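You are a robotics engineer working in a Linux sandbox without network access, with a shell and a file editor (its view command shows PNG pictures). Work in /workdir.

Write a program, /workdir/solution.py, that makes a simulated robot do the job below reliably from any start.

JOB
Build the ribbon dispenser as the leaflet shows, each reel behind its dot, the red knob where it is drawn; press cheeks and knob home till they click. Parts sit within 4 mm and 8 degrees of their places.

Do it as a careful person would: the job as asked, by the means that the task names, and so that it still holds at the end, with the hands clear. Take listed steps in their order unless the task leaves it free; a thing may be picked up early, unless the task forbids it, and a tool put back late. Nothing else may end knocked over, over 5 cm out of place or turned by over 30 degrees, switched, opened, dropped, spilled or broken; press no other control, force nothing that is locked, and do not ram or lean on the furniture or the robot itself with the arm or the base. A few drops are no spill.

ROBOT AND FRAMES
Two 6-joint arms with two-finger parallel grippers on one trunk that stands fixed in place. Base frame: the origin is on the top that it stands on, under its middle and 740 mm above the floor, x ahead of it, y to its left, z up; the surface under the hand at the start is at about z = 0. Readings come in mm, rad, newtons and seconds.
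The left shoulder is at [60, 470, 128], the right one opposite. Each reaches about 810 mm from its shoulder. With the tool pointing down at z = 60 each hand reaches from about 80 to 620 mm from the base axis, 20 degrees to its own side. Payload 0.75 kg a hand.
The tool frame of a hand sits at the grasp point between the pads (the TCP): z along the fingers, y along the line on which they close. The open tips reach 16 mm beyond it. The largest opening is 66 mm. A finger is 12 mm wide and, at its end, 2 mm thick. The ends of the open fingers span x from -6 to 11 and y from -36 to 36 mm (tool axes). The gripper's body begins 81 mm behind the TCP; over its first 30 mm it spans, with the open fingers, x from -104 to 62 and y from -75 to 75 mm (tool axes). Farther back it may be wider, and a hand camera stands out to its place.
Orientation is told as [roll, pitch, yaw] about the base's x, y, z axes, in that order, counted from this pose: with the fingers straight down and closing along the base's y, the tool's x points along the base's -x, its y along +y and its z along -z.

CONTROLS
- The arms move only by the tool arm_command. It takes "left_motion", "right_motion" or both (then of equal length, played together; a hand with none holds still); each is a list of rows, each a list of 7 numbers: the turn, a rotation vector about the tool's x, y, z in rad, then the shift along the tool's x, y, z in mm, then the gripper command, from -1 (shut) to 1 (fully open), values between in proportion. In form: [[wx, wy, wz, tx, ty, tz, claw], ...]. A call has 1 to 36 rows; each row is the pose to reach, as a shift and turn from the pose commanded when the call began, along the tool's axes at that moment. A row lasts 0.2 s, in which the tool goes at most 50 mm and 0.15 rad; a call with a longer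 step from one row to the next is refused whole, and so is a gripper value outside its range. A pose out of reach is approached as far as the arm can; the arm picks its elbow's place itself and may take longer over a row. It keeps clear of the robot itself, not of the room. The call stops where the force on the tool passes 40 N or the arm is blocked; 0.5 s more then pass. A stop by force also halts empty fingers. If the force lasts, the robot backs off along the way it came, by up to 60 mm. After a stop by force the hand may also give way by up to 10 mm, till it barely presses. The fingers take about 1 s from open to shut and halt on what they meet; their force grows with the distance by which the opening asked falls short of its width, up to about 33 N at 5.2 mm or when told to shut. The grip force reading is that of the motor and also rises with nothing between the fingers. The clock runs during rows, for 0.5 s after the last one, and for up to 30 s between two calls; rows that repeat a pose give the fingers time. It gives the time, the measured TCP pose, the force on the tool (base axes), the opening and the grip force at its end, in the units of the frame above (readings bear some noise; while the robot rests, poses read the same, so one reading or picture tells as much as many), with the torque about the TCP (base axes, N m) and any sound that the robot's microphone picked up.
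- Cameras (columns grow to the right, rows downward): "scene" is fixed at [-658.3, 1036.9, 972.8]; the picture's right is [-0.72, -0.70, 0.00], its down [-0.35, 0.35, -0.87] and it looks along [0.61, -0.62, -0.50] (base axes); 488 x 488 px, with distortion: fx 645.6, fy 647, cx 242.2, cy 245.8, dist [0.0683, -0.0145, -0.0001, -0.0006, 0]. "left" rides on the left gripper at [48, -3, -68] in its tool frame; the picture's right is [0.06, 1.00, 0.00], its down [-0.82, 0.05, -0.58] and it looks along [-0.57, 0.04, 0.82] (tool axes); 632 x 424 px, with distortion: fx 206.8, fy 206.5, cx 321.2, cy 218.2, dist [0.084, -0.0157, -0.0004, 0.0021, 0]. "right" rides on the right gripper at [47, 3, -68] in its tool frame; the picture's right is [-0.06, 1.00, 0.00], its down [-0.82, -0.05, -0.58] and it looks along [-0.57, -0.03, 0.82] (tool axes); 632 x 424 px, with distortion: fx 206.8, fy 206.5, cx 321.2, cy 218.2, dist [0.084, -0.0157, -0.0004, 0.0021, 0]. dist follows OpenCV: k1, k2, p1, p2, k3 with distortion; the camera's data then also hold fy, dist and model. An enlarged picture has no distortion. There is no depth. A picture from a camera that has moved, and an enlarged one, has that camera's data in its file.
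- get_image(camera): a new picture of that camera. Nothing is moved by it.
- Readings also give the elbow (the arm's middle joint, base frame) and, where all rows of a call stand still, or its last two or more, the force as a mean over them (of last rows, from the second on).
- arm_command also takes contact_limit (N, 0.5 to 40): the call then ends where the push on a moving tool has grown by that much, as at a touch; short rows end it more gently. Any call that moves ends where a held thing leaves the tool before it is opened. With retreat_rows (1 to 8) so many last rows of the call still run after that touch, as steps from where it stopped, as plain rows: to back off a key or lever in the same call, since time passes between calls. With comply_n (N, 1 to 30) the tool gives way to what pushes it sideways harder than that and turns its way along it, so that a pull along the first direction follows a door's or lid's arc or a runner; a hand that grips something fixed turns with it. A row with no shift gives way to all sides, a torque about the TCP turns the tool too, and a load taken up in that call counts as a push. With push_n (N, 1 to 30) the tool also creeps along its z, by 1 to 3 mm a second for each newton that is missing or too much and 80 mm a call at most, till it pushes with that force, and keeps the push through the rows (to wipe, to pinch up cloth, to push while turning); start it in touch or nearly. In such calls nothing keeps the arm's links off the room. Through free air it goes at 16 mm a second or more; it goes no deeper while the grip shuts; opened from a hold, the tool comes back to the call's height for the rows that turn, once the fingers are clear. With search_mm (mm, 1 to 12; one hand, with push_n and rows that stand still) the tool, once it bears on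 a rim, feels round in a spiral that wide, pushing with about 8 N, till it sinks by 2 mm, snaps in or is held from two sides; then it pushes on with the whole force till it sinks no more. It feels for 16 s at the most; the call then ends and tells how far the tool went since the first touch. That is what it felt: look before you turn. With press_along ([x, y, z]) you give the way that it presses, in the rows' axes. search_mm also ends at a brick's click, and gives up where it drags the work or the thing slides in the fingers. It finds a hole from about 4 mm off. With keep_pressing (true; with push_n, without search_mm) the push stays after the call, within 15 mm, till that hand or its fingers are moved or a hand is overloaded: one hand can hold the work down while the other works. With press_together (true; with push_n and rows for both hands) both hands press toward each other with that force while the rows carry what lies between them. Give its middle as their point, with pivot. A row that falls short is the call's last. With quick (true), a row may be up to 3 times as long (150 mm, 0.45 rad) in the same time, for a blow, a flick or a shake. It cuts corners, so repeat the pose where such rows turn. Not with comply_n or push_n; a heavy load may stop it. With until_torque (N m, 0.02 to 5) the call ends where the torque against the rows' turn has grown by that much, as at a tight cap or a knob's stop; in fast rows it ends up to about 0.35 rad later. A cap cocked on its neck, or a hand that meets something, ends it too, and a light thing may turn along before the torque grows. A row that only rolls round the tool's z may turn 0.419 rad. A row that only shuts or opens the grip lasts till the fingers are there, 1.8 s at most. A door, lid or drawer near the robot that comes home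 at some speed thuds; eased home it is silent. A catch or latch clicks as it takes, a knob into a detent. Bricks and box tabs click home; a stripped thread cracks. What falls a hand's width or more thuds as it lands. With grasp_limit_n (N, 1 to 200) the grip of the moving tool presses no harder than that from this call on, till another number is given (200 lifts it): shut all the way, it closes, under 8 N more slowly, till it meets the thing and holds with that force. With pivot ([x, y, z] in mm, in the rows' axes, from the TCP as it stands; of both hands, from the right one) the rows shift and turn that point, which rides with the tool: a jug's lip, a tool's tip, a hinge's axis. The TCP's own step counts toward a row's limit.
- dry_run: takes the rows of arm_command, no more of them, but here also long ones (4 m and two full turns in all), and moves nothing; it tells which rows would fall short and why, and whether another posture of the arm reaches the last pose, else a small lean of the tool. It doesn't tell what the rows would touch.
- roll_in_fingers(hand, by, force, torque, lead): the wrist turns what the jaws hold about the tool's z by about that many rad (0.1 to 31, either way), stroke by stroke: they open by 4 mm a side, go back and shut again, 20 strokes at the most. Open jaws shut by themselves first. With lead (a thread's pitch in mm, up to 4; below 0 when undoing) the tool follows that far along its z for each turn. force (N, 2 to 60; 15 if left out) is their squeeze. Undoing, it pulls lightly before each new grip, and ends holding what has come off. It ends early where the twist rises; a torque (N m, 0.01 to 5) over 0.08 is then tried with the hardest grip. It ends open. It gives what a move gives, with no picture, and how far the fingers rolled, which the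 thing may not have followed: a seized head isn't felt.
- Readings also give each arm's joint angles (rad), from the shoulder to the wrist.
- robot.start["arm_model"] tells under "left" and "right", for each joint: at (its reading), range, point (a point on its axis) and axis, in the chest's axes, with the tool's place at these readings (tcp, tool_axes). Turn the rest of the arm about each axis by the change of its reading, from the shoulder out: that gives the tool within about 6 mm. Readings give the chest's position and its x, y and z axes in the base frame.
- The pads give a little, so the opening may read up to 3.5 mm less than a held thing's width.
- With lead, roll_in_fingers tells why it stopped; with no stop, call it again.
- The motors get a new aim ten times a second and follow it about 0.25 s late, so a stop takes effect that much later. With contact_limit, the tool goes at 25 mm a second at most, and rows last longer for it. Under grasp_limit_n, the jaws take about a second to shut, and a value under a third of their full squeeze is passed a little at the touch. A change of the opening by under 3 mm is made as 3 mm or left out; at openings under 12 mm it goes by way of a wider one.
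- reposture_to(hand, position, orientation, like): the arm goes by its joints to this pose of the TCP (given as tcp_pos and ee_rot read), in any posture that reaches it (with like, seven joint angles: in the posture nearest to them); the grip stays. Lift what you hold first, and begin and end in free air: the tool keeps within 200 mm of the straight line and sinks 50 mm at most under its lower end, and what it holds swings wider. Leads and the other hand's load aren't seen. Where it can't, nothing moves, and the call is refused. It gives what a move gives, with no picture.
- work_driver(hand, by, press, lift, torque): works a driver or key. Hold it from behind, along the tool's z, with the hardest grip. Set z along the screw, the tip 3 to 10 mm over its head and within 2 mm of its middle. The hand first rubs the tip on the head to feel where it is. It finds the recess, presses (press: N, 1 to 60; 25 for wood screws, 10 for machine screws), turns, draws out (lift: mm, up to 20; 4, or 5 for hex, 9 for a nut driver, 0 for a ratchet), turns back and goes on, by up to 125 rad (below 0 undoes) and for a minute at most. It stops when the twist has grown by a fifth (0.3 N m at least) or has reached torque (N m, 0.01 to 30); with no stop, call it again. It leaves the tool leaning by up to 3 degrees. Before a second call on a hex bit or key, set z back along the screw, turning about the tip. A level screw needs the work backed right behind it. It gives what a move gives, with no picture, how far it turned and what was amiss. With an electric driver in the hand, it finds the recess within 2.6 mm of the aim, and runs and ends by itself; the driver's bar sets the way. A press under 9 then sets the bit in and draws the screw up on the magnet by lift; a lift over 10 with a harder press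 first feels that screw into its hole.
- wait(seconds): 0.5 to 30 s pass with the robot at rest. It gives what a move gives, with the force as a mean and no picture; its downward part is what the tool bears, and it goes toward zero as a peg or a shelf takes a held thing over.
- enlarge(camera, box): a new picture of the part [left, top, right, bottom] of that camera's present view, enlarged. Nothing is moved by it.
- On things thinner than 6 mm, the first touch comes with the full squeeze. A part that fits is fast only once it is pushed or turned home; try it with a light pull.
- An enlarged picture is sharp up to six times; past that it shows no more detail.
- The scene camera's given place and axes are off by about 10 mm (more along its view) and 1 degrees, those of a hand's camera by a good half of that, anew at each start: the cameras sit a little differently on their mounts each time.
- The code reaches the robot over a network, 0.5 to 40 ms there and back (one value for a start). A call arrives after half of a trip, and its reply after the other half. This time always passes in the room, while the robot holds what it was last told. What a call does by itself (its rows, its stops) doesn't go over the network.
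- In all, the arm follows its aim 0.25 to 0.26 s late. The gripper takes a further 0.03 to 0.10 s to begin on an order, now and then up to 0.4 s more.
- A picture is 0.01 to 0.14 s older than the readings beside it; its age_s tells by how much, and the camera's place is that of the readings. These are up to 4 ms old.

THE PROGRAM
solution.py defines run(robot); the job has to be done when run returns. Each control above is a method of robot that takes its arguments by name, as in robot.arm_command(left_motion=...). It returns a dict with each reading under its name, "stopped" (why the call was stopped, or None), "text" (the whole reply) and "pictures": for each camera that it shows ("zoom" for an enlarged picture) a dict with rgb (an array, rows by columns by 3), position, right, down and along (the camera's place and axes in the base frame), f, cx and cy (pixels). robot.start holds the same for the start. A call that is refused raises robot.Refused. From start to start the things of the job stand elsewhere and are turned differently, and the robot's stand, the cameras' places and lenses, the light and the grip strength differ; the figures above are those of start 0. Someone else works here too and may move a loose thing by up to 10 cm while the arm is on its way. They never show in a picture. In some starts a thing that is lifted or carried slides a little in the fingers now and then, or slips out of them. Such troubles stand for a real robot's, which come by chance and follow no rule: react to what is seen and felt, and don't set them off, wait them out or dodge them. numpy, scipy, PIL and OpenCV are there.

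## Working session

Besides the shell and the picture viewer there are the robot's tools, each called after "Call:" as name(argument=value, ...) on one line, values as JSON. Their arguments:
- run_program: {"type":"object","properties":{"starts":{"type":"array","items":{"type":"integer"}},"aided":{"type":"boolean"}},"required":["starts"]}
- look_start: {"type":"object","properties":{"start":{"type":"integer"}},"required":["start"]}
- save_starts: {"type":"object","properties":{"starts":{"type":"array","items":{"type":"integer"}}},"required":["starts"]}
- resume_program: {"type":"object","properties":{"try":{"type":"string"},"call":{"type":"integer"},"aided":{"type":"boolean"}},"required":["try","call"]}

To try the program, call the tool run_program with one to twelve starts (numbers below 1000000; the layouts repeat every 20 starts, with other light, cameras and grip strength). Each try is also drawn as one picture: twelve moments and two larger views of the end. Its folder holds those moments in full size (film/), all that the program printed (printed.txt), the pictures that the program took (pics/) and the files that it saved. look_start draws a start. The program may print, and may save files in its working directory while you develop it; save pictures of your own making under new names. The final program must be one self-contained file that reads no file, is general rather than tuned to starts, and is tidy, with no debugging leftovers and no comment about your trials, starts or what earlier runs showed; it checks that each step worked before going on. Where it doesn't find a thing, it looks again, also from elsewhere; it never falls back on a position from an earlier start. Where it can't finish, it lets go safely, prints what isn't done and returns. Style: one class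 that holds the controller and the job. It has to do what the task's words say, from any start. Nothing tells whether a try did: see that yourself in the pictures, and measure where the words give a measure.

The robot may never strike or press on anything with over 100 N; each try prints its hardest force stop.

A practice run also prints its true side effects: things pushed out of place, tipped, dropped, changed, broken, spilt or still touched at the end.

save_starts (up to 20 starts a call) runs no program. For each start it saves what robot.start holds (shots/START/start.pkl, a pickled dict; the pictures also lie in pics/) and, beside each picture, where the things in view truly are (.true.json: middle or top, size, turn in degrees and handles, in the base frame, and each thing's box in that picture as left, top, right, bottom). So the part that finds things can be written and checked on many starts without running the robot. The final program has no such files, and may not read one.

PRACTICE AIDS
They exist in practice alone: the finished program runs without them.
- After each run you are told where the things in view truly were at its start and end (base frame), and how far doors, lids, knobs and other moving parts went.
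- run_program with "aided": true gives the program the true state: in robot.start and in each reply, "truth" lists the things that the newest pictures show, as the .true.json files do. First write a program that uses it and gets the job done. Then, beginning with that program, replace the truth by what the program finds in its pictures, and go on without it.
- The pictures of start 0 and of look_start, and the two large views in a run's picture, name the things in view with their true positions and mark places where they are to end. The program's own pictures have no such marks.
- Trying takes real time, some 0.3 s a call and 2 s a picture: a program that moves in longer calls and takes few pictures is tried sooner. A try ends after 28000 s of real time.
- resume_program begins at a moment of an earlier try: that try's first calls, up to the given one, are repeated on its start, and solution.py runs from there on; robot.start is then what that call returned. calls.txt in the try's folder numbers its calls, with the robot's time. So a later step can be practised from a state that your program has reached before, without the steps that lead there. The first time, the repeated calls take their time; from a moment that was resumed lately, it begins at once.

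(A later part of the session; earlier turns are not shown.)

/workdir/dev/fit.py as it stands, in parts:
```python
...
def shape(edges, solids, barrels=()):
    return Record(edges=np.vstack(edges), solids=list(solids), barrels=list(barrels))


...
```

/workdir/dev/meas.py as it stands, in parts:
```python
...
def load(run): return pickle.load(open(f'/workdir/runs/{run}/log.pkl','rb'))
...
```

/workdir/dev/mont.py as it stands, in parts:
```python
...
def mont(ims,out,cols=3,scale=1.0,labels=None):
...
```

```bash
cd /workdir; cat dev/ctl0.py dev/e1.py dev/t2.py dev/t8.py dev/t9.py dev/t10.py dev/shapecal.py
```

```text
import numpy as np, pickle, json
from scipy.spatial.transform import Rotation as Rot
R0=np.diag([-1.,1,-1])
def rpy(r=0,p=0,y=0): return Rot.from_euler('xyz',[r,p,y]).as_matrix()@R0
def ori(yaw=0,pitch=0,roll=0): return rpy(np.radians(roll),np.radians(pitch),np.radians(yaw))
class C:
    verbose=True
    def __init__(s,robot):
        s.r=robot; s.last=robot.start; s.grip={'left':1.,'right':1.}; s.log=[]
        s.cmd={h:s.pose(h) for h in s.grip}
    def pose(s,h):
        return np.array(s.last[h+'_tcp_pos'],float), rpy(*s.last[h+'_ee_rot'])
    def rows(s,h,p,R,v=25,w=0.1,hold=1):
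        p0,Rc=s.cmd[h]
        t=Rc.T@(np.asarray(p,float)-p0); rv=Rot.from_matrix(Rc.T@R).as_rotvec()
        n=int(max(1,np.ceil(np.linalg.norm(t)/v),np.ceil(np.linalg.norm(rv)/w)))
        n=min(n,36-hold)
        return [[*(rv*min(k,n)/n),*(t*min(k,n)/n),s.grip[h]] for k in range(1,n+1+hold)]
    def go(s,h,p,R=None,grip=None,v=25,w=0.1,hold=1,**kw):
        if R is None: R=s.cmd[h][1]
        if grip is not None: s.grip[h]=grip
        rows=[[float(x) for x in r] for r in s.rows(h,p,R,v,w,hold)]
        s.last=s.r.arm_command(**{h+'_motion':rows},**kw)
        s.cmd[h]=(np.array(p,float),R)
        if s.last['stopped']:
            print('STOPPED',s.last['stopped']); s.cmd[h]=s.pose(h)
        q,Q=s.pose(h)
        for l in s.last['text'].split('\n'):
            if not l.startswith(('time_s','left_','right_','chest','left joints','right joints')): print('   >>',l)
        if np.linalg.norm(q-p)>15 or Rot.from_matrix(Q@R.T).magnitude()>0.06: s.cmd[h]=(q,Q)
        if s.verbose or s.cmd[h][1] is not R: print(h,'cmd',np.round(p,1),'err',np.round(q-p,1),'rot',np.round(np.degrees(Rot.from_matrix(Q@R.T).as_rotvec()),2),'F',s.last[h+'_ft_force'],'w',s.last[h+'_width'],'t',s.last['time_s'])
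        return s.last
    def keep(s,tag,r,cam):
        p=r['pictures'][cam]
        s.log.append(dict(tag=tag,pic=p,read={k:v for k,v in s.last.items() if k not in('pictures','truth','text','arm_model')},truth=r.get('truth')))
        return p
    def snap(s,cam,tag=''):
        return s.keep(tag+':'+cam,s.r.get_image(camera=cam),cam)
    def zoom(s,cam,box,tag=''):
        return s.keep(tag+':'+cam+':z',s.r.enlarge(camera=cam,box=[float(b) for b in box]),'zoom')
    def save(s): pickle.dump(s.log,open('log.pkl','wb'))
def project(p,X):
    d=np.asarray(X,float)-p['position']
    x=d@p['right']/(d@p['along']); y=d@p['down']/(d@p['along'])
    return np.stack([p['cx']+p['f']*x,p['cy']+p.get('fy',p['f'])*y],-1)
def box_for(c,cam,X,z):
    p=dict(c.r.start['pictures'][cam])
    if cam!='scene':
        q0=np.array(c.r.start[cam+'_tcp_pos']);Q0=rpy(*c.r.start[cam+'_ee_rot']);q,Q=c.pose(cam)
        D=Q@Q0.T
        p['position']=q+D@(p['position']-q0)
        for k in('right','down','along'):p[k]=D@p[k]
    H,W=p['rgb'].shape[:2]
    u,v=project(p,X); w,h=W/z,H/z
    l=np.clip(u-w/2,0,W-w);t=np.clip(v-h/2,0,H-h)
    return [l,t,l+w,t+h]

def look_pose(X,dist,yaw,pitch,roll=0):
    R=ori(yaw,pitch,roll)
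    d=np.array([-np.sin(np.radians(12)),0,np.cos(np.radians(12))])
    return np.asarray(X,float)-R@(np.array([48,0,-68.])+d*dist),R
#<<
import pickle
np.set_printoptions(precision=2,suppress=True,linewidth=200)
def run(robot):
    st=robot.start; out=open('out.txt','w')
    chest=frame(st['chest position'],np.array(st['chest axes']).T)
    def rd(r,h): return frame(r[h+'_tcp_pos'],tool_axes(*r[h+'_ee_rot'][::-1]))
    for h,sg in (('left',1),):
        ch=arm_chain(st['arm_model'][h],chest); S=Record(cmd=rd(st,h),q=np.array(st[h+'_joint angles'])[JOINTS],r=st)
        def play(Ts):
            rows=[[*map(float,turn_of(inv(S.cmd)@T)),*map(float,(inv(S.cmd)@T)[:3,3]),1.0] for T in Ts]
            S.r=robot.arm_command(**{h+'_motion':rows}); S.cmd=Ts[-1]; S.read=rd(S.r,h)
            S.q=joints_for(ch,S.read,np.array(S.r[h+'_joint angles'])[JOINTS])[0]
        def go(T,n=12):
            tw=twist_between(S.cmd,T); play([nudged(S.cmd,tw*min(k/n,1)) for k in range(1,n+2)])
        F=lambda q:forward(ch,q)[0]
        for P in ([230,120*sg,90],[230,-40*sg,90],[450,150*sg,130],[230,330*sg,100]):
            T=frame(P,tool_axes(0,-10*DEG)); go(T); q0=joints_for(ch,T,S.q)[0]; print(h,P,'q',q0,file=out)
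            s=np.array([1,-1,-1,1,1,1.]); e=[]
            for a in(1,-1,1,-1):
                play([F(q0+a*s*k*.01) for k in(1,2,3,4,4,4,3,2,1,0,0)]); e.append((S.q-q0)*s*1000)
                f=np.r_[S.r[h+'_moment'],np.array(S.r[h+'_ft_force'])/1000]; print('  e mrad',e[-1],'tau',forward(ch,q0)[1].T@f,file=out)
            d=(e[0]+e[2]-e[1]-e[3])/4/1000; print('  d',d*1000,'bias',np.mean(e,0)*s,file=out)
            play([S.cmd]*15); print('  after 3s',(S.q-q0)*s*1000,file=out)
            for per,A in ((1,2.5),(2,2),(2,2),(3,1.7)):
                go(shifted(T,np.random.uniform(-10,10,3)),2); go(T,2); a=twist_between(T,S.read)[3:]
                n=24//per; play([F(q0+s*d*A*(-1)**k*(1-k/n)) for k in range(n) for _ in range(per)]+[T])
                print('  degauss',per,a,'->',twist_between(T,S.read)*[57,57,57,1,1,1],(S.q-q0)*1000,file=out)
import sys; sys.path.insert(0,'/workdir/dev')
from fit import *; from viz import *; from mont import mont
import pickle
P0=dict(zt=18,zr=28,W=48,sx0=97.5,sx1=108.5,sy0=-21.5,sy1=29.5,yc=4,ri=21,ro=27,rl=78.5,pw=12.75,dt=2,pitch=42.5,dy=-36,dr=7.5)
def base_shape(zt,zr,W,sx0,sx1,sy0,sy1,yc,ri,ro,rl,pw,dt,pitch,dy,dr):
    E=[rectangle(-120,120,-W,W,zt,(-1,-1,0),gap=4)]
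    S=[block(-120,120,-W,W,0,zt)]
    for s in(-1,1):
        E.append(rectangle(*sorted((s*sx0,s*sx1)),sy0,sy1,zt,LIGHTER,gap=2.6))
        y0,y1=sorted((yc+s*ri,yc+s*ro))
        E.append(rectangle(-rl,rl,y0,y1,zr,weight=.4,gap=4.4)); S.append(block(-rl,rl,y0,y1,zt,zr))
    for k,st in enumerate([(-.5,-1,0),(-1,0,-1),(0,1,1),(0,0,1)]):
        x=(k-1.5)*pitch
        E.append(arc(np.array([x,dy,zt]),dr,20,st,1.5))
        for s in(-1,1):
            x0,x1=sorted((x+s*pw,x+s*(pw+dt)))
            E+=[line((x0,yc-17,zr),(x0,yc+17,zr),-EX,DARKER,.3,gap=4.4),line((x1,yc-17,zr),(x1,yc+17,zr),EX,DARKER,.3,gap=4.4)]
            S.append(block(x0,x1,yc-20,yc+20,zt,zr))
    return shape(E,S)
def dots(v):
    L,a,b=v.lab.transpose(2,0,1); h=np.degrees(np.arctan2(b,a))%360; c=np.hypot(a,b)
    M=[(c>18)&((h>340)|(h<25))&(L>50),(c>40)&(h>70)&(h<105),(c>10)&(h>180)&(h<235)&(L>35),(c>18)&(h>290)&(h<335)]
    out=[]
    for m in M:
        n,lb,st,ce=cv2.connectedComponentsWithStats(m.astype(np.uint8))
        out.append([ce[i] for i in range(1,n) if st[i,4]>30])
    return out
if __name__=='__main__':
    L=pickle.load(open('runs/005_start3/log.pkl','rb'))
    form=base_shape(**P0); TB=flat(235,-66,0,-124*DEG)
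    ims=[];res=[]
    for i,l in enumerate(L):
        if not l['tag'].startswith(('fk','bl')): continue
        cam=body(None,camera_pose(l['pic']),5*DEG,10); v=make_view(l['pic'],cam); B=body(form,TB)
        X=apply(TB,[[(k-1.5)*42.5,-36,18] for k in range(4)]); pr=project(v,X)
        D=dots(v); best=None
        for k in range(4):
            for d in D[k]:
                sh=d-pr[k]
                if np.linalg.norm(sh)>90: continue
                pairs=[(j,min(D[j],key=lambda e:np.linalg.norm(e-pr[j]-sh))) for j in range(4) if D[j]]
                pairs=[(j,e) for j,e in pairs if np.linalg.norm(e-pr[j]-sh)<25]
                if best is None or len(pairs)>len(best): best=pairs
        if not best or len(best)<2: print(i,'no dots'); continue
        a=rays(v,np.array([e for j,e in best])); b=unit(X[[j for j,e in best]]-eye_of(v))
        cam.T[:3,:3]=Rotation.align_vectors(b,a)[0].as_matrix()@cam.T[:3,:3]
        g=fit([v],[B],blurs=(4,2.5,1.5,.7,.35))
        tw=twist_between(cam.prior,cam.T)
        print(i,l['tag'],B.seen,round(B.match,2),np.round(tw[:3]/DEG,2),np.round(tw[3:],1))
        ims.append(draw(v,g)); res.append((i,cam.T,B.match))
    pickle.dump(res,open('dev/fk3.pkl','wb'))
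    mont(ims[::10][:6],'pics/m.png',3)
import sys; sys.path.insert(0,'/workdir/dev')
from shapes import *; import pickle
from viz import *; from mont import mont
from t2 import dots
FS=finger_shape(); form=base_shape()
def fingers(w,parent=None):
    return [body(FS,np.diag([1,s,1,1.])@frame((0,w/2,0)),parent=parent) for s in(1,-1)]
def chain(m,q):
    T=frame((0,0,128)); ax=[];pt=[]
    for a,p,q0,qi in zip(m['axis'],m['point'],m['at'],q):
        a=unit(a);p=np.array(p)
        ax.append(T[:3,:3]@a);pt.append(apply(T,p))
        R=turn(a*(qi-q0)); T=T@frame(p-R@p,R)
    return T@frame(m['tcp'],np.array(m['tool_axes']).T),np.array(ax),np.array(pt)
def readpose(r,h): return frame(r[h+'_tcp_pos'],tool_axes(*r[h+'_ee_rot'][::-1]))
def mount_of(L,h):
    vs=[];Fs=[];cam=None
    for l in L:
        if l['tag']==f'fing:{h}:z':
            if cam is None: cam=body(None,inv(readpose(l['read'],h))@camera_pose(l['pic']),.6*DEG,6)
            v=make_view(l['pic'],cam);F=fingers(l['read'][h+'_width'])
            for f in F: f.form=Record(edges=FS.edges,solids=[],barrels=[])
            if not vs: cam.T=search([v],F,cam,grid(None,None,None,(14,1.5),(12,1.5),(16,2)),blur=1.5)[0]
            fit([v],F,blurs=(2,1,.5,.25)); vs.append(v); tw=twist_between(cam.prior,cam.T)
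            print(h,np.round(tw[:3]/DEG,2),np.round(tw[3:],1),F[0].match,F[1].match)
            if len(vs)==1: M=cam.T.copy()
    return M
if __name__=='__main__':
  for run,s,TB in(('006_start0',0,flat(252,-36,0,-88*DEG)),('006_start15',15,flat(229,-47,0,76*DEG))):
    L=pickle.load(open(f'runs/{run}/log.pkl','rb')); AM=pickle.load(open(f'shots/{s}/start.pkl','rb'))['arm_model']
    D={}
    for h in('left','right'):
        M=mount_of(L,h); D[h]=[]
        for i,l in enumerate(L):
            if l['tag'] not in(f'fk:{h}:z',f'bl:{h}:z'): continue
            r=l['read']; Tt=readpose(r,h)
            hand=body(None,Tt,5*DEG,10); cam=body(None,M,parent=hand); v=make_view(l['pic'],cam); B=body(form,TB); F=fingers(r[h+'_width'],hand)
            tw=grid((8*DEG,1*DEG),(8*DEG,1*DEG),(6*DEG,2*DEG),None,None,None); tw[:,3:]=np.cross(tw[:,:3],Tt[:3,:3]@[0,0,60])
            best=None
            for T in search([v],[B],hand,tw,F,blur=4,keep=4):
                hand.T=T; fit([v],[B],F,blurs=(4,2.5,1.5,.7,.35))
                if best is None or B.match>best[0]: best=(B.match,hand.T,hand.cov)
            q=np.array(r[h+'_joint angles']); Tm,ax,pt=chain(AM[h],q)
            tw=twist_between(Tt,best[1])
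            if best[0]>.8: D[h].append(dict(T=Tt,tw=tw,cov=best[2],ax=ax,pt=pt,q=q,tag=l['tag'],i=i))
            if 0: print(i,l['tag'][:2],round(best[0],2),np.round(q[[0,1,3,4,5,6]],2),np.round(tw[:3]/DEG,2),np.round(tw[3:],1))
    pickle.dump(D,open(f'dev/fk{s}c.pkl','wb')); print(s,[len(D[h]) for h in D])
import sys; sys.path.insert(0,'/workdir/dev')
from shapes import *; import pickle
np.set_printoptions(precision=2,suppress=True,linewidth=200)
idx=[0,1,3,4,5,6]
def feats(d,mode):
    p=d['T'][:3,3];R=d['T'][:3,:3];ax=d['ax'][idx];pt=d['pt'][idx]
    J=np.hstack([ax,np.cross(ax,p-pt)]).T
    cols=[J*DEG]; sd=[np.full(6,3.)]
    if 'g' in mode:
        com=[(pt[1]+pt[2])/2,(pt[2]+pt[4])/2,pt[5]+R[:,2]*10]; m=[.7,.7,1.]
        tau=np.zeros(6)
        for j in range(6):
            for k,(c,mm) in enumerate(zip(com,m)):
                if j<=[1,3,5][k]: tau[j]+=ax[j]@np.cross(c-pt[j],-EZ*9.81*mm)/1000
        cols.append((J*tau)[:,1:5]*DEG); sd.append(np.array([.3,.3,2,2]))
    if 'm' in mode:
        Z=np.zeros((3,3)); cols.append(np.block([[R*DEG,Z],[Z,R]])); sd.append(np.array([.4,.4,.4,1,1,1]))
    if 'w' in mode:
        cols.append(np.block([[np.eye(3)*DEG,np.zeros((3,3))],[np.cross(np.eye(3),p-[240,-40,0]).T*DEG,np.eye(3)]])); sd.append(np.array([.3,.3,.5,1,1,1]))
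    return np.hstack(cols),np.concatenate(sd)
for s in((0,15) if __name__=="__main__" else ()):
    D=pickle.load(open(f'dev/fk{s}c.pkl','rb'))
    for h in D:
        dd=[d for d in D[h] if d['q'][5]<1.9 and d['tag'].startswith('fk')]
        for mode in('','mw','gmw'):
            W=np.diag([1/(.1*DEG)]*3+[1/.5]*3)
            A=np.vstack([W@feats(d,mode)[0] for d in dd]); b=np.concatenate([W@d['tw'] for d in dd]); sd=feats(dd[0],mode)[1]
            x=np.linalg.solve(A.T@A+np.diag(1/sd**2),A.T@b)
            r=np.array([d['tw']-feats(d,mode)[0]@x for d in dd])*[57,57,57,1,1,1]
            print(s,h,mode,len(dd),'rms',r.std(0),'x',x)
import sys; sys.path.insert(0,'/workdir/dev')
from shapecal import *; from t8 import *; from t9 import feats
def cheek(w,t,hs,ht,rh,hz):
    E=[]
    for s in(-1,1):
        x=s*t*EX
        a=arc(x+hs*EZ,1,23,u=EY,v=EZ,span=np.pi); a[:,1]*=w; a[:,2]=hs+(a[:,2]-hs)*(ht-hs)
        E+=[a,arc(x+hz*EZ,rh,14,u=EY,v=EZ)]
        for k in(-1,1): E.append(line(x+k*w*EY+10*EZ,x+k*w*EY+33*EZ,k*EY+s*EX,gap=2.05))
    a=np.linspace(0,np.pi,9)
    return shape(E,[solid([(s*t,y,z) for s in(-1,1) for y,z in [(w,0),(-w,0)]+list(zip(w*np.cos(a),hs+(ht-hs)*np.sin(a)))])])
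def reel(R,h,ft,rr,rb):
    E=[arc(EZ*s*z,r,n) for s in(-1,1) for z,r,n in((h,R,48),(h-ft,R,48),(h,rb,18))]
    return shape(E,[drum((-h,rr),(h,rr)),drum((-h,R),(-h+ft,R)),drum((h,R),(h-ft,R))],[(-8,8,rr,ANY_STEP,1)])
def knob(R,h,hc,rt):
    return shape([arc(EZ*0,R,28),arc(EZ*hc,R,28),arc(EZ*h,rt,24)],[drum((0,R),(hc,R),(h,rt))],[(1,14.1,R,ANY_STEP,1)])
def rod(r,R,hl,hc,rc,tl,rt):
    n=248-hl
    return shape([arc(EZ*0,R,28),arc(-EZ*(hl-hc),R,28),arc(-EZ*hl,rc,24),arc(EZ*n,rt,10),arc(EZ*(n-tl),r,12)],[drum((0,R),(hc-hl,R),(-hl,rc)),drum((0,r),(n-tl,r),(n,rt))],[(-14.1,-1,R,ANY_STEP,1),(2,221,r,ANY_STEP,.5)])
cases={k:[] for k in('cheek','reel','knob','rod')}
for run,s in(('006_start0',0),('006_start15',15)):
    L=pickle.load(open(f'runs/{run}/log.pkl','rb')); AM=pickle.load(open(f'shots/{s}/start.pkl','rb'))['arm_model']; D=pickle.load(open(f'dev/fk{s}c.pkl','rb'))
    X={};M={}
    for h in D:
        dd=[d for d in D[h] if d['q'][5]<1.9]; W=np.diag([1/(.1*DEG)]*3+[1/.5]*3)
        A=np.vstack([W@feats(d,'mw')[0] for d in dd]); b=np.concatenate([W@d['tw'] for d in dd]); sd=feats(dd[0],'mw')[1]
        X[h]=np.linalg.solve(A.T@A+np.diag(1/sd**2),A.T@b); M[h]=mount_of(L,h)
    V={k:[] for k in cases}
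    for l in L:
        t=l['tag'].split(':')
        if t[0] in cases and len(t)==3:
            h=t[1];r=l['read'];Tt=readpose(r,h);Tm,ax,pt=chain(AM[h],np.array(r[h+'_joint angles']))
            hand=body(None,nudged(Tt,feats(dict(T=Tt,ax=ax,pt=pt),'mw')[0]@X[h]),.3*DEG,1.)
            V[t[0]].append((make_view(l['pic'],body(None,M[h],parent=hand)),fingers(r[h+'_width'],hand)))
    tr=L[-1]['truth']; st=__import__('json').load(open(f'shots/{s}/pics/000_left.true.json'))['things']+__import__('json').load(open(f'shots/{s}/pics/000_right.true.json'))['things']
    pos=lambda n:sorted({tuple(t['centre']) for t in st if t['name']==n})
    TH={'cheek':[body(None,flat(p[0],p[1],8,-90*DEG),[1*DEG,1*DEG,3*DEG],[5,5,.5]) for p in pos('end cheek')],
        'reel':[body(None,frame(p,axes_with_z(EY)),[2*DEG,0,2*DEG],[5,5,1]) for p in pos('satin reel')],
        'knob':[body(None,frame((*pos('rod knob')[0][:2],8)),0,[5,5,.5])],
        'rod':[body(None,frame(np.array(pos('dispenser rod')[0])+[0,106,0],axes_with_z(-EY)),[.5*DEG,0,1*DEG],[5,5,1])]}
    for k in cases: cases[k].append(([v for v,f in V[k]],TH[k],[],[]))
PS=dict(cheek=dict(w=25,t=5,hs=37,ht=62,rh=5.5,hz=42),reel=dict(R=28,h=11,ft=1.6,rr=26,rb=8),knob=dict(R=12,h=21,hc=16,rt=8.5),rod=dict(r=4.5,R=11,hl=18,hc=2,rc=9,tl=4,rt=2.5))
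ims=[]
for k,f in(('cheek',cheek),('reel',reel),('knob',knob),('rod',rod)):
    P=PS[k]
    for c in cases[k]:
        for t in c[1]: t.form=f(**P)
        for t in c[1]: t.T=search(c[0],[t],t,grid(None,None,None,(6,1),(6,1),None),c[1])[0]
    for it in range(10):
        import io,contextlib
        with contextlib.redirect_stdout(io.StringIO() if it<9 else sys.stdout): P=shape_step(f,P,list(P),cases[k],(1.2,.6) if it<5 else (.5,.25),2)
    for c in cases[k]: print([np.round(t.T[:3,3],1) for t in c[1]])
    c=cases[k][1]; g=fit(c[0],c[1],blurs=(.3,)); ims+=[draw(v,g) for v in c[0][:{'cheek':2,'reel':2,'knob':2,'rod':3}[k]]]
mont(ims,'pics/m.png',3)
import sys; sys.path.insert(0,'/workdir/dev')
from fit import *
def shape_step(builder,P,keys,cases,blurs,sd=1.0):
    """cases: list of (views, things_using_form, fixed_things, others). Marginalises the poses."""
    n=len(keys); Hs=np.eye(n)/sd**2; gs=np.zeros(n); form=builder(**P)
    forms=[builder(**{**P,k:P[k]+1e-3}) for k in keys]; ms=[]
    for views,things,extra,others in cases:
        for t in things: t.form=form
        groups=fit(views,things+extra,others,blurs); ms.append(things[0].match)
        chains=[b for t in things+extra+[v.camera for v in views] for b in lineage(t)]
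        free=list({id(b):b for b in chains if b.sd.any()}.values()); index={id(t):6*i for i,t in enumerate(free)}
        m=6*len(free); H=np.zeros((m+n,m+n)); g=np.zeros(m+n)
        s=np.maximum(np.concatenate([t.sd for t in free]),1e-4); H[:m,:m]=np.diag(1/s**2)
        g[:m]=np.concatenate([twist_between(t.T,t.prior) for t in free])/s**2
        for e in groups:
            pts,gap,tr,sp=misfit(e,blurs[-1]); here=project(e.view,pts)
            slope=np.stack([np.sum((project(e.view,pts+0.05*a)-here)*e.normal,1) for a in np.eye(3)],1)/0.05
            J=np.zeros((len(pts),m+n))
            for sign,chain in((1,lineage(e.thing)),(-1,lineage(e.view.camera))):
                for t in chain:
                    if id(t) in index:
                        ax=np.eye(3) if t.parent is None else world(t.parent)[:3,:3]
                        J[:,index[id(t)]:index[id(t)]+6]+=sign*np.hstack([np.cross(pts-world(t)[:3,3],slope)@ax,slope@ax])
            if any(e.thing is t for t in things):
                T=world(e.thing); eye=apply(inv(T),eye_of(e.view)); A=outline(form,eye)[:,:3]
                idx=np.argmin(((e.local[:,None]-A[None])**2).sum(2),1)
                for j,f in enumerate(forms):
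                    Bp=outline(f,eye)[:,:3]
                    if len(Bp)!=len(A): continue
                    J[:,m+j]=np.sum(((Bp-A)[idx]/1e-3)@T[:3,:3].T*slope,1)
            w=e.weight*tr/(2*sp)**2; H+=J.T@(J*w[:,None]); g+=J.T@(w*gap)
        Hi=np.linalg.inv(H[:m,:m]); Hs+=H[m:,m:]-H[m:,:m]@Hi@H[:m,m:]; gs+=g[m:]-H[m:,:m]@Hi@g[:m]
    d=np.linalg.solve(Hs,gs)
    P={**P,**{k:P[k]+x for k,x in zip(keys,d)}}
    print('match %.3f'%np.mean(ms),{k:round(float(P[k]),2) for k in keys})
    return P
```

View /workdir/start0/pics/000_scene.png

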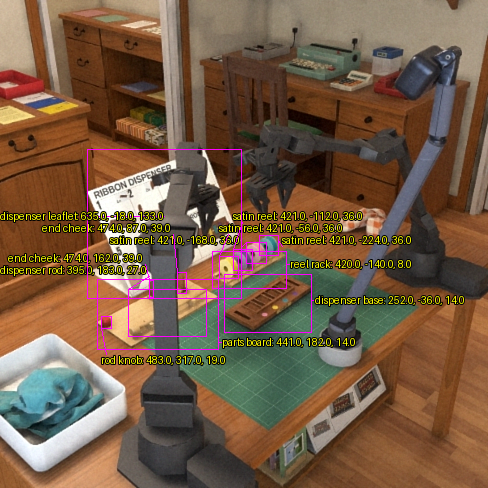

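View /workdir/start0/pics/000_right.png

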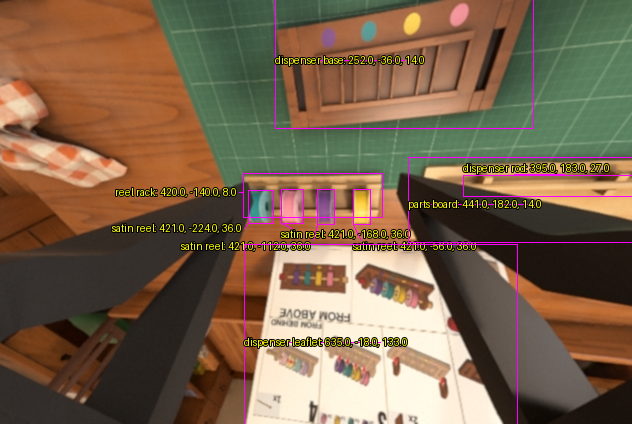

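View /workdir/start0/pics/000_left.png

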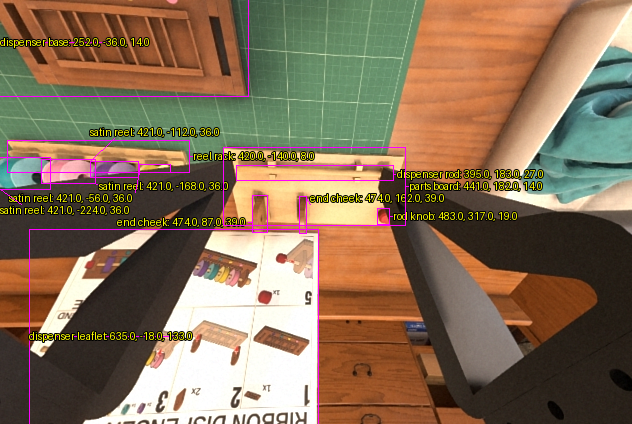

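```bash
cd /workdir; cat > dev/t11.py <<'E'
import sys; sys.path.insert(0,'/workdir/dev')
from fit import *; from mont import mont; import pickle, json
ims=[];lab=[]
for s in range(20):
    st=pickle.load(open(f'shots/{s}/start.pkl','rb')); best=None
    for c in('left','right','scene'):
        for t in json.load(open(f'shots/{s}/pics/000_{c}.true.json'))['things']:
            if 'leaflet' in t['name']:
                if s==0 and c=='left': print(t)
                b=t['box']; a=(b[2]-b[0])*(b[3]-b[1])
                if best is None or a>best[0]: best=(a,c,b,t)
    a,c,b,t=best; im=st['pictures'][c]['rgb'][int(b[1]):int(b[3]),int(b[0]):int(b[2])]
    if c!='scene': im=im[::-1,::-1]
    k=min(390/im.shape[1],290/im.shape[0]); ims.append(cv2.resize(im,None,fx=k,fy=k,interpolation=cv2.INTER_CUBIC)); lab.append(f'{s} {c}'); print(s,t['centre'],t.get('size'),t.get('turn'),t.get('yaw'))
mont(ims,'pics/m.png',5,1,lab)
E
python3 dev/t11.py; ls pics runs/003_start3
```

```text
{'name': 'dispenser leaflet', 'centre': [635.0, -18.0, 133.0], 'size': [420.0, 193.0, 265.0], 'yaw': -90.0, 'tilt': 0, 'foot_top_z': [0.0, 265.0], 'box': [29, 229, 318, 444]}
0 [635.0, -18.0, 133.0] [420.0, 193.0, 265.0] None -90.0
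1 [626.0, -26.0, 133.0] [420.0, 193.0, 265.0] None -92.0
2 [630.0, -36.0, 133.0] [420.0, 193.0, 265.0] None -89.0
3 [631.0, -3.0, 133.0] [420.0, 193.0, 265.0] None -92.0
4 [629.0, -41.0, 133.0] [420.0, 193.0, 265.0] None -89.0
5 [628.0, -19.0, 133.0] [420.0, 193.0, 265.0] None -88.0
6 [622.0, -143.0, 133.0] [420.0, 193.0, 265.0] None -88.0
7 [630.0, -161.0, 133.0] [420.0, 193.0, 265.0] None -89.0
pics:
m.png
m0.png
m1.png

runs/003_start3:
calls.txt
film
film.png
log.pkl
pics
printed.txt
solution.pyTraceback (most recent call last):
  File "/workdir/dev/t11.py", line 14, in <module>
    k=min(390/im.shape[1],290/im.shape[0]); ims.append(cv2.resize(im,None,fx=k,fy=k,interpolation=cv2.INTER_CUBIC)); lab.append(f'{s} {c}'); print(s,t['centre'],t.get('size'),t.get('turn'),t.get('yaw'))
          ~~~^~~~~~~~~~~~
ZeroDivisionError: division by zero
```

```bash
cd /workdir; cat > dev/t11.py <<'E'
import sys; sys.path.insert(0,'/workdir/dev')
from fit import *; from mont import mont; import pickle, json
ims=[];lab=[]
for s in range(20):
    st=pickle.load(open(f'shots/{s}/start.pkl','rb')); best=None
    for c in('left','right'):
        for t in json.load(open(f'shots/{s}/pics/000_{c}.true.json'))['things']:
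            if 'leaflet' in t['name']:
                b=np.clip(t['box'],0,[632,424,632,424]); a=(b[2]-b[0])*(b[3]-b[1])
                if best is None or a>best[0]: best=(a,c,b,t)
    if best is None or best[0]<100: continue
    a,c,b,t=best; im=st['pictures'][c]['rgb'][int(b[1]):int(b[3]),int(b[0]):int(b[2])]
    if c!='scene': im=im[::-1,::-1]
    k=min(390/im.shape[1],290/im.shape[0]); ims.append(cv2.resize(im,None,fx=k,fy=k,interpolation=cv2.INTER_CUBIC)); lab.append(f'{s} {c}')
mont(ims,'pics/m.png',5,1,lab)
E
python3 dev/t11.py
```

```text
(no output)
```

View /workdir/pics/m.png

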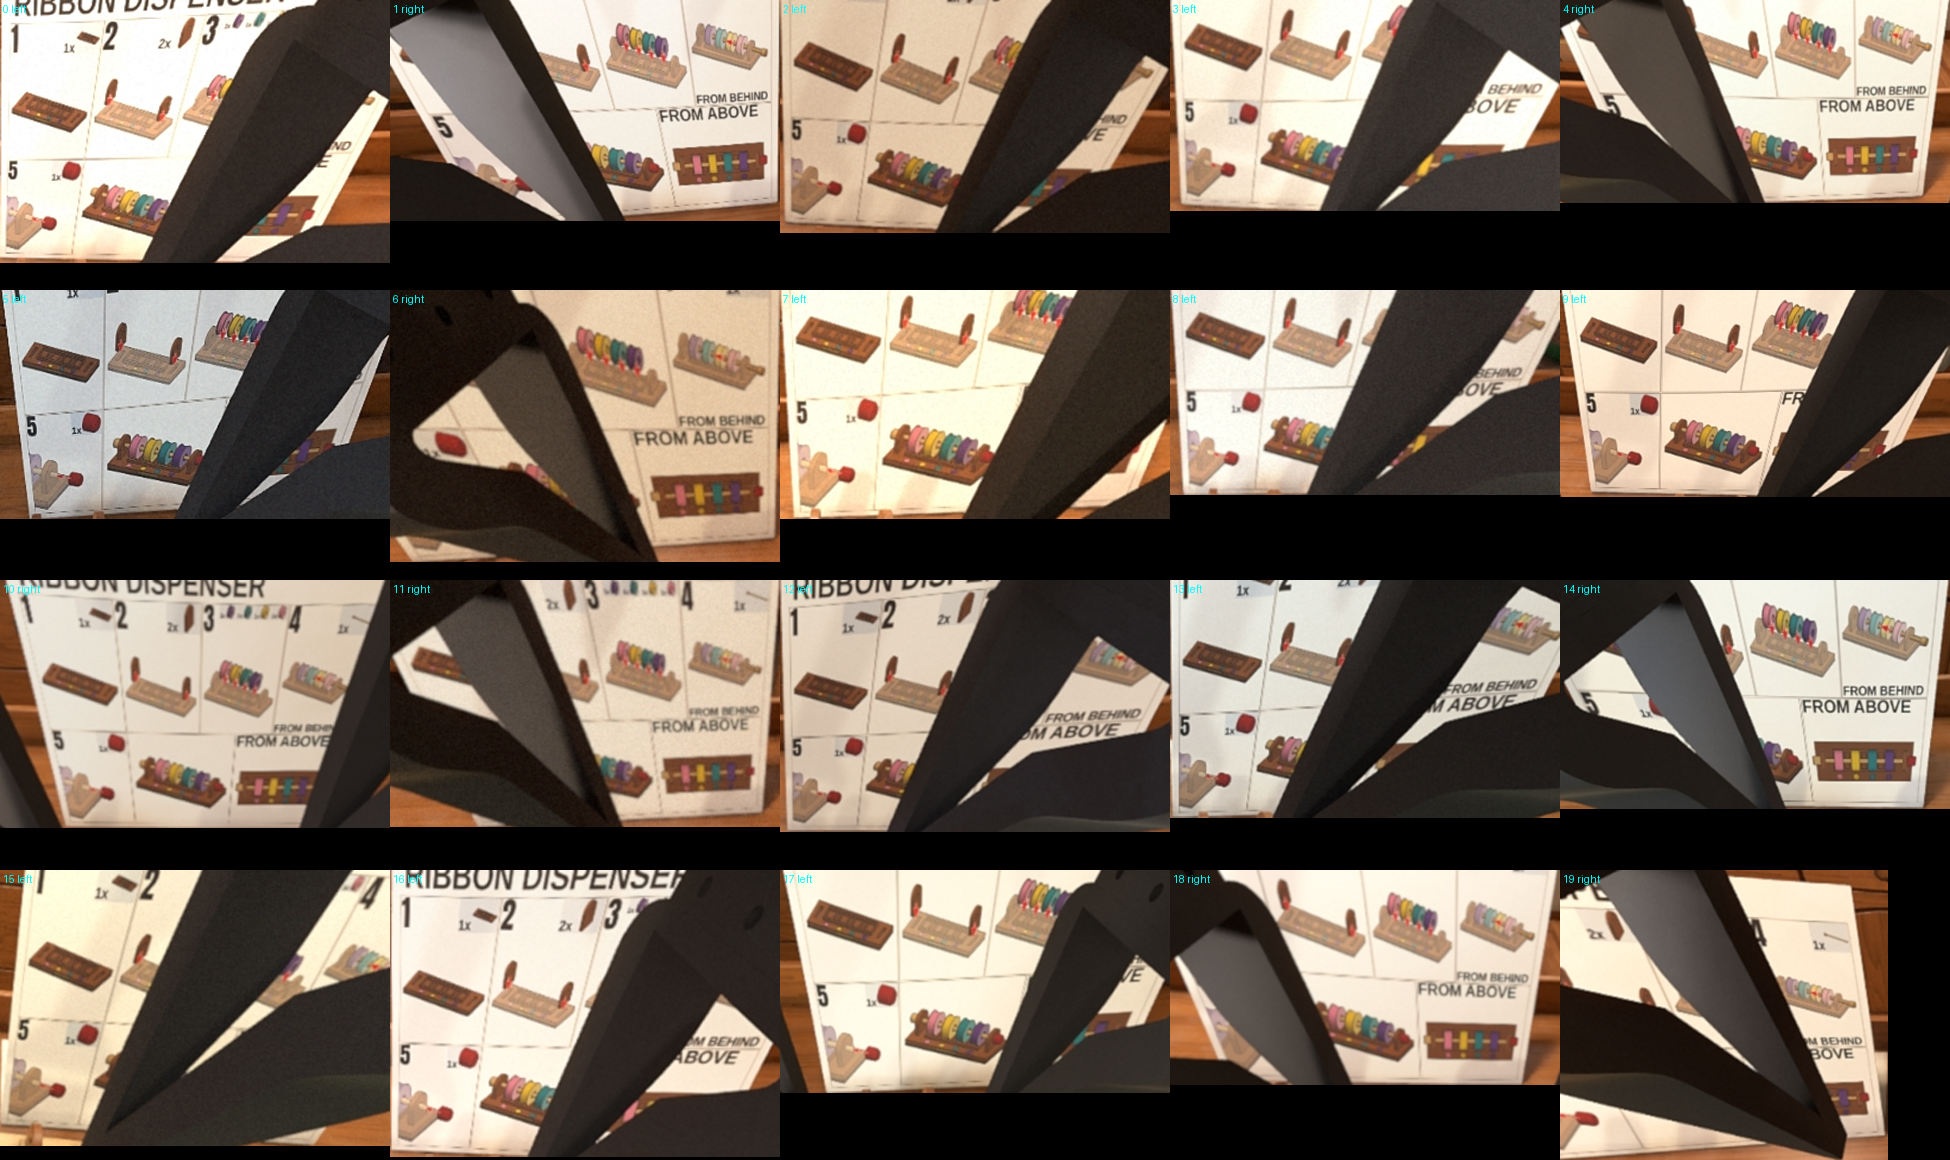

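```bash
cd /workdir; cat runs/007_start0/out.txt; python3 - <<'E'
import pickle,numpy as np
st=pickle.load(open('shots/0/start.pkl','rb'))
print(st.keys()); print(st['arm_model']); print(st['text'][:1500])
E
```

```text
left [230, 120, 90] q [ 1.2   0.15  1.86 -0.18  1.07  1.28]
  e mrad [ 6.2   9.11  2.93 -6.4  -2.97 10.08] tau [ 0.   -0.56 -0.45  0.03 -0.02  0.03]
  e mrad [ -1.92 -15.32  -9.47 -11.45  -3.59  -1.1 ] tau [-0.11  1.01  0.55 -0.08 -0.08 -0.07]
  e mrad [ 4.67  7.42  6.65 -4.62  1.67  4.46] tau [ 0.22 -0.11  0.14  0.16  0.18  0.02]
  e mrad [ -0.54 -15.56  -8.05 -12.    -0.27   0.32] tau [-0.2   0.42  0.14 -0.16 -0.12 -0.08]
  d [ 3.34 11.85  6.77  3.11  0.64  3.83] bias [ 2.1   3.59  1.99 -8.62 -1.29  3.44]
  after 3s [  0.88 -14.43  -6.49 -13.33   0.3    2.93]
  degauss 1 [ 2.5 -0.3  1.1] -> [ 0.22 -0.31 -0.19  0.5   0.   -0.7 ] [ 2.07  2.46 -0.11 -7.4  -0.33  2.04]
  degauss 2 [ 2.8 -0.2 -1. ] -> [ 0.28 -0.31 -0.12  0.4  -0.2  -1.4 ] [ 2.73  4.55 -0.43 -7.99 -0.83  4.26]
  degauss 2 [-1.8  1.9 -0.1] -> [ 0.39 -0.2   0.07  0.6   0.8  -1.5 ] [ 0.78  3.87  0.64 -6.52  1.46  4.64]
  degauss 3 [ 1.5 -1.7 -3.5] -> [ 0.28 -0.08  0.05 -0.2   1.2  -1.3 ] [ 1.02  0.84  3.84 -3.73 -0.03  3.57]
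left [230, -40, 90] q [ 1.31  0.66  1.05 -0.17  1.39  1.34]
  e mrad [-11.62  -2.77  21.48  22.12  46.73  37.16] tau [-3.33  2.87  3.11  0.14  1.13  0.55]
  e mrad [24.37 -6.25 30.28 20.76 33.69 25.7 ] tau [ 0.01  1.57  0.23  0.2  -0.61  0.03]
  e mrad [24.3  -5.45 29.28 22.13 31.89 26.45] tau [-0.21  1.43  0.34  0.23 -0.4   0.05]
  e mrad [24.37 -6.63 29.73 18.82 32.07 24.16] tau [-0.25  1.34 -0.13  0.04 -0.77 -0.  ]
  d [-9.01  1.17 -2.31  1.17  3.21  3.44] bias [ 15.36   5.27 -27.69  20.96  36.1   28.37]
  after 3s [25.27 -5.61 28.23 22.17 30.39 24.61]
  degauss 1 [-14.9  -7.1   4. ] -> [ -0.51   0.88   0.43 -13.7   -4.9    3.4 ] [ 21.13   0.54 -14.09  16.55  12.82  24.71]
  degauss 2 [-16.1  -5.6   4.4] -> [ -0.79   1.11  -0.24 -16.1   -6.4    4.3 ] [ 24.13  -0.99 -14.78  22.     9.77  15.58]
  degauss 2 [-17.   -5.7   4.7] -> [ -0.68   1.06   0.   -14.4   -4.8    4.  ] [20.9  -3.83 -8.67 20.45  8.37 17.09]
  degauss 3 [-14.2 -10.3   5.7] -> [ -0.78   1.46  -0.36 -14.6  -12.3    6.7 ] [ 21.79  25.94 -71.45  28.83  39.88   6.05]
left [450, 150, 130] q [ 0.73  0.44  1.29 -0.12  1.29  0.76]
  e mrad [ 548.37 -195.85  217.05  -18.17   93.92  522.57] tau [ 1.71  1.43  0.49  0.69 -0.25  0.01]
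  e mrad [ 536.13 -189.49  215.14  -19.9    90.45  521.99] tau [ 1.11  0.04 -0.89  0.4  -0.72  0.04]
  e mrad [ 538.57 -184.82  212.42  -23.8    87.62  525.77] tau [ 0.81 -0.14 -0.48  0.28 -0.33 -0.02]
  e mrad [ 538.89 -185.74  214.19  -26.26   89.71  525.42] tau [ 0.37  0.31 -0.38  0.16 -0.49  0.  ]
  d [ 2.98 -1.36  0.04  1.05  0.35  0.23] bias [ 540.49  188.97 -214.7   -22.03   90.42  523.94]
  after 3s [ 538.48 -184.04  212.54  -25.95   88.74  524.94]
  degauss 1 [-204.5 -179.2  -22.4] -> [  -1.74    0.89   -0.29 -204.8  -180.6   -22.6 ] [ 536.31  164.7  -201.79  -23.61   89.59  530.  ]
  degauss 2 [-204.  -184.6  -24.7] -> [  -1.86    0.36    0.71 -203.5  -186.5   -27.2 ] [ 540.84  191.14 -231.54  -33.49   91.87  553.35]
  degauss 2 [-205.2 -187.9  -34. ] -> [  -0.57    1.      0.42 -207.4  -185.8   -34.1 ] [ 545.83  207.15 -238.12  -28.71  106.98  550.17]
  degauss 3 [-206.4 -188.6  -36.1] -> [  -0.62    1.11    0.3  -208.7  -186.2   -35.3 ] [ 547.54  207.23 -234.43  -26.57  102.76  550.08]
left [230, 330, 100] q [ 0.8  -0.45  2.46 -0.15  1.02  0.87]
  e mrad [ 535.52 -966.71 1174.8    -8.41  264.83  500.34] tau [ 0.18  0.22 -0.27  0.14 -0.38 -0.  ]
  e mrad [ 534.58 -967.39 1169.85  -12.34  272.03  497.41] tau [-0.04  0.24  0.66 -0.05  0.24 -0.05]
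  e mrad [ 535.51 -966.48 1168.97  -11.97  270.26  498.22] tau [ 0.11  0.07 -0.05  0.08 -0.05  0.01]
  e mrad [ 535.32 -964.83 1167.66  -13.41  267.38  499.34] tau [ 0.08  0.11  0.2  -0.03  0.06 -0.05]
  d [ 0.28 -0.24  1.56  1.34 -1.08  0.45] bias [  535.23   966.35 -1170.32   -11.53   268.63   498.83]
  after 3s [ 534.94 -964.12 1169.94  -11.56  267.02  500.96]
  degauss 1 [ -23.7 -343.    -4.8] -> [  -1.68    0.6    -0.4   -23.7  -344.3    -3.  ] [  535.82   961.7  -1177.83   -11.37   268.27   501.15]
  degauss 2 [ -23.2 -342.6    1.2] -> [  -2.02    0.6    -0.46  -23.3  -343.7     3.8 ] [  534.16   950.38 -1181.94    -9.31   277.37   496.62]
  degauss 2 [ -24.2 -343.1    2.1] -> [  -2.14    0.6    -0.25  -23.5  -344.8     3.7 ] [  535.     953.21 -1186.27    -9.18   277.63   501.13]
  degauss 3 [ -19.4 -350.3    5.2] -> [  -2.36    0.49   -0.63  -19.   -351.4     5.3 ] [  529.49   975.81 -1229.33    -8.61   291.78   486.49]
dict_keys(['stopped', 'text', 'time_s', 'left_tcp_pos', 'left_ee_rot', 'left_ft_force', 'left_moment', 'left_width', 'left_grip_force', 'left_joint angles', 'left_elbow', 'right_tcp_pos', 'right_ee_rot', 'right_ft_force', 'right_moment', 'right_width', 'right_grip_force', 'right_joint angles', 'right_elbow', 'chest position', 'chest axes', 'pictures', 'arm_model'])
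{'left': {'at': [0.87301, 0.11833, 0.0, 1.27758, 0.00035, 1.76732, 0.86848], 'range': [[-3.05433, 3.05433], [-1.81514, 1.22173], [0.0, 0.0], [0.03491, 3.10669], [-3.05433, 3.05433], [-1.8326, 2.19911], [-3.05433, 3.05433]], 'point': [[60.0, 470.0, -48.0], [60.0, 470.0, 0.0], [60.0, 470.0, 0.0], [120.8, 397.5, 290.9], [247.3, 246.6, 325.7], [310.6, 171.2, 343.1], [309.1, 172.9, 238.4]], 'axis': [[0.0, 0.0, -1.0], [0.7662, 0.6426, 0.0], [0.0, 0.0, 0.0], [0.7662, 0.6426, 0.0], [-0.6328, 0.7545, -0.174], [0.7663, 0.6425, -0.0003], [0.0142, -0.0164, 0.9998]], 'slides': [False, False, False, False, False, False, False], 'tcp': [307.8, 174.5, 143.4], 'tool_axes': [[-0.9999, 0.0036, 0.0134], [0.0039, 0.9999, 0.0164], [-0.0134, 0.0164, -0.9998]]}, 'right': {'at': [1.06814, 0.37367, 0.0, 0.95592, 0.00157, 1.83469, 1.05749], 'range': [[-3.05433, 3.05433], [-1.81514, 1.22173], [0.0, 0.0], [0.03491, 3.10669], [-3.05433, 3.05433], [-1.8326, 2.19911], [-3.05433, 3.05433]], 'point': [[60.0, -470.0, -48.0], [60.0, -470.0, 0.0], [60.0, -470.0, 0.0], [139.5, -325.4, 257.6], [233.0, -155.2, 305.3], [279.8, -70.1, 329.2], [278.5, -72.2, 224.5]], 'axis': [[0.0, 0.0, 1.0], [-0.8763, 0.4817, 0.0], [0.0, 0.0, 0.0], [-0.8763, 0.4817, 0.0], [0.4678, 0.851, 0.2388], [-0.8765, 0.4814, 0.0014], [-0.0122, -0.0193, -0.9997]], 'slides': [False, False, False, False, False, False, False], 'tcp': [277.4, -74.0, 129.5], 'tool_axes': [[-0.9999, -0.0102, 0.0117], [-0.0104, 0.9998, -0.0192], [-0.0115, -0.0193, -0.9997]]}}
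time_s: 0.0
left_tcp_pos: [307.9, 174.8, 271.5]
left_ee_rot: [0.016, 0.014, -0.003]
left_ft_force: [0.1, 0.6, 0.5]
left_moment: [-0.02, 0.01, -0.02]
left_width: 66.1
left_grip_force: 0.0
left_joint angles: [0.873, 0.119, 0.0, 1.278, 0.0, 1.768, 0.869]
left_elbow: [120.9, 397.9, 419.0]
right_tcp_pos: [277.3, -74.2, 257.6]
right_ee_rot: [-0.019, 0.012, 0.01]
right_ft_force: [0.8, 0.5, -0.2]
right_moment: [-0.02, 0.02, 0.02]
right_width: 66.1
right_grip_force: 0.1
right_joint angles: [1.068, 0.374, 0.0, 0.956, 0.002, 1.834, 1.058]
right_elbow: [140.3, -325.0, 386.2]
chest position: [-0.1, -0.1, 128.0]
chest axes: [[1.0, 0.0004, 0.0], [-0.0004, 1.0, 0.0], [0.0, 0.0, 1.0]]
```

```bash
cd /workdir; python3 - <<'E'
import json
for s in range(20):
    T={}
    for c in('left','right','scene'):
        for t in json.load(open(f'shots/{s}/pics/000_{c}.true.json'))['things']:
            T[(t['name'],tuple(t['centre']))]=t
    f=lambda n:' '.join(f"({t['centre'][0]:.0f},{t['centre'][1]:.0f},{t['centre'][2]:.0f};{t['yaw']:.0f})" for k,t in sorted(T.items()) if n in k[0])
    print(s,'B',f('base'),'K',f('knob'),'C',f('cheek'),'R',f('dispenser rod'),'rack',f('rack'),'board',f('board'))
    if s==0: print([ (k[0],t) for k,t in T.items() if 'leaflet' not in k[0]][:4])
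E
```

```text
0 B (252,-36,14;-88) K (483,317,19;104) C (474,87,39;-90) (474,162,39;-90) R (395,183,27;0) rack (420,-140,8;-90) board (441,182,14;-90)
[('dispenser base', {'name': 'dispenser base', 'centre': [252.0, -36.0, 14.0], 'size': [240.0, 97.0, 28.0], 'yaw': -88.0, 'tilt': 0, 'foot_top_z': [0.0, 28.0], 'box': [224, 274, 311, 332]}), ('satin reel', {'name': 'satin reel', 'centre': [421.0, -168.0, 36.0], 'size': [56.0, 56.0, 22.0], 'yaw': -180.0, 'tilt': 90, 'foot_top_z': [7.0, 65.0], 'box': [246, 242, 266, 263]}), ('satin reel', {'name': 'satin reel', 'centre': [421.0, -56.0, 36.0], 'size': [56.0, 56.0, 22.0], 'yaw': -180.0, 'tilt': 90, 'foot_top_z': [7.0, 65.0], 'box': [219, 256, 238, 278]}), ('satin reel', {'name': 'satin reel', 'centre': [421.0, -224.0, 36.0], 'size': [56.0, 56.0, 22.0], 'yaw': -180.0, 'tilt': 90, 'foot_top_z': [7.0, 65.0], 'box': [259, 235, 278, 255]})]
1 B (228,-83,14;68) K (466,157,19;0) C (454,39,39;-92) (457,114,39;-92) R (379,138,27;-3) rack (420,-190,8;-90) board (425,135,14;-92)
2 B (218,-37,14;-150) K (483,189,19;-2) C (463,45,39;-90) (463,120,39;-90) R (384,141,27;0) rack (420,-190,8;-90) board (430,140,14;-90)
3 B (235,-66,14;-124) K (463,207,19;154) C (461,96,39;-90) (461,171,39;-90) R (382,192,27;0) rack (420,-140,8;-90) board (428,191,14;-90)
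4 B (217,68,14;-109) K (463,200,19;93) C (467,115,39;-87) (471,40,39;-87) R (387,132,27;3) rack (420,-190,8;-90) board (433,134,14;-87)
5 B (224,-116,14;92) K (482,346,14;-82) C (463,95,39;-90) (463,170,39;-90) R (384,191,27;0) rack (420,-140,8;-90) board (430,190,14;-90)
6 B (218,-69,14;-102) K (463,175,19;-169) C (457,19,39;-86) (462,-56,39;-86) R (377,35,27;4) rack (420,-290,8;-90) board (422,37,14;-86)
7 B (238,-223,14;-167) K (477,164,19;-109) C (458,-59,39;-92) (461,16,39;-92) R (383,40,27;-2) rack (420,-290,8;-90) board (429,37,14;-92)
8 B (237,-108,14;-104) K (482,109,19;-166) C (471,-10,39;-91) (472,65,39;-91) R (394,88,27;-1) rack (420,-240,8;-90) board (440,86,14;-91)
9 B (234,-186,14;52) K (475,183,19;27) C (463,-5,39;-90) (463,70,39;-90) R (384,91,27;0) rack (420,-240,8;-90) board (430,90,14;-90)
10 B (240,-81,14;102) K (483,167,19;-48) C (463,-55,39;-90) (463,20,39;-90) R (384,41,27;0) rack (420,-290,8;-90) board (430,40,14;-90)
11 B (277,-35,14;-83) K (469,291,19;-80) C (463,95,39;-90) (463,170,39;-90) R (384,191,27;0) rack (420,-140,8;-90) board (430,190,14;-90)
12 B (224,39,14;-86) K (466,240,19;-56) C (467,119,39;-90) (468,44,39;-90) R (388,140,27;0) rack (420,-190,8;-90) board (434,139,14;-90)
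13 B (253,-42,14;-102) K (461,222,19;75) C (463,45,39;-90) (463,120,39;-90) R (384,141,27;0) rack (420,-190,8;-90) board (430,140,14;-90)
14 B (244,-75,14;-104) K (461,173,19;-129) C (463,-55,39;-90) (463,20,39;-90) R (384,41,27;0) rack (420,-290,8;-90) board (430,40,14;-90)
15 B (229,-47,14;76) K (465,321,19;32) C (463,95,39;-90) (463,170,39;-90) R (384,191,27;0) rack (420,-140,8;-90) board (430,190,14;-90)
16 B (224,-20,14;79) K (461,248,19;102) C (463,45,39;-90) (463,120,39;-90) R (384,141,27;0) rack (420,-190,8;-90) board (430,140,14;-90)
17 B (285,-221,14;92) K  C (463,-5,39;-90) (463,70,39;-90) R (384,91,27;0) rack (420,-240,8;-90) board (430,90,14;-90)
18 B (261,-53,14;108) K (470,310,19;94) C (463,95,39;-90) (463,170,39;-90) R (384,191,27;0) rack (420,-140,8;-90) board (430,190,14;-90)
19 B (235,-258,14;2) K (471,135,19;-29) C (453,-63,39;-90) (453,12,39;-90) R (374,33,27;0) rack (420,-290,8;-90) board 
```

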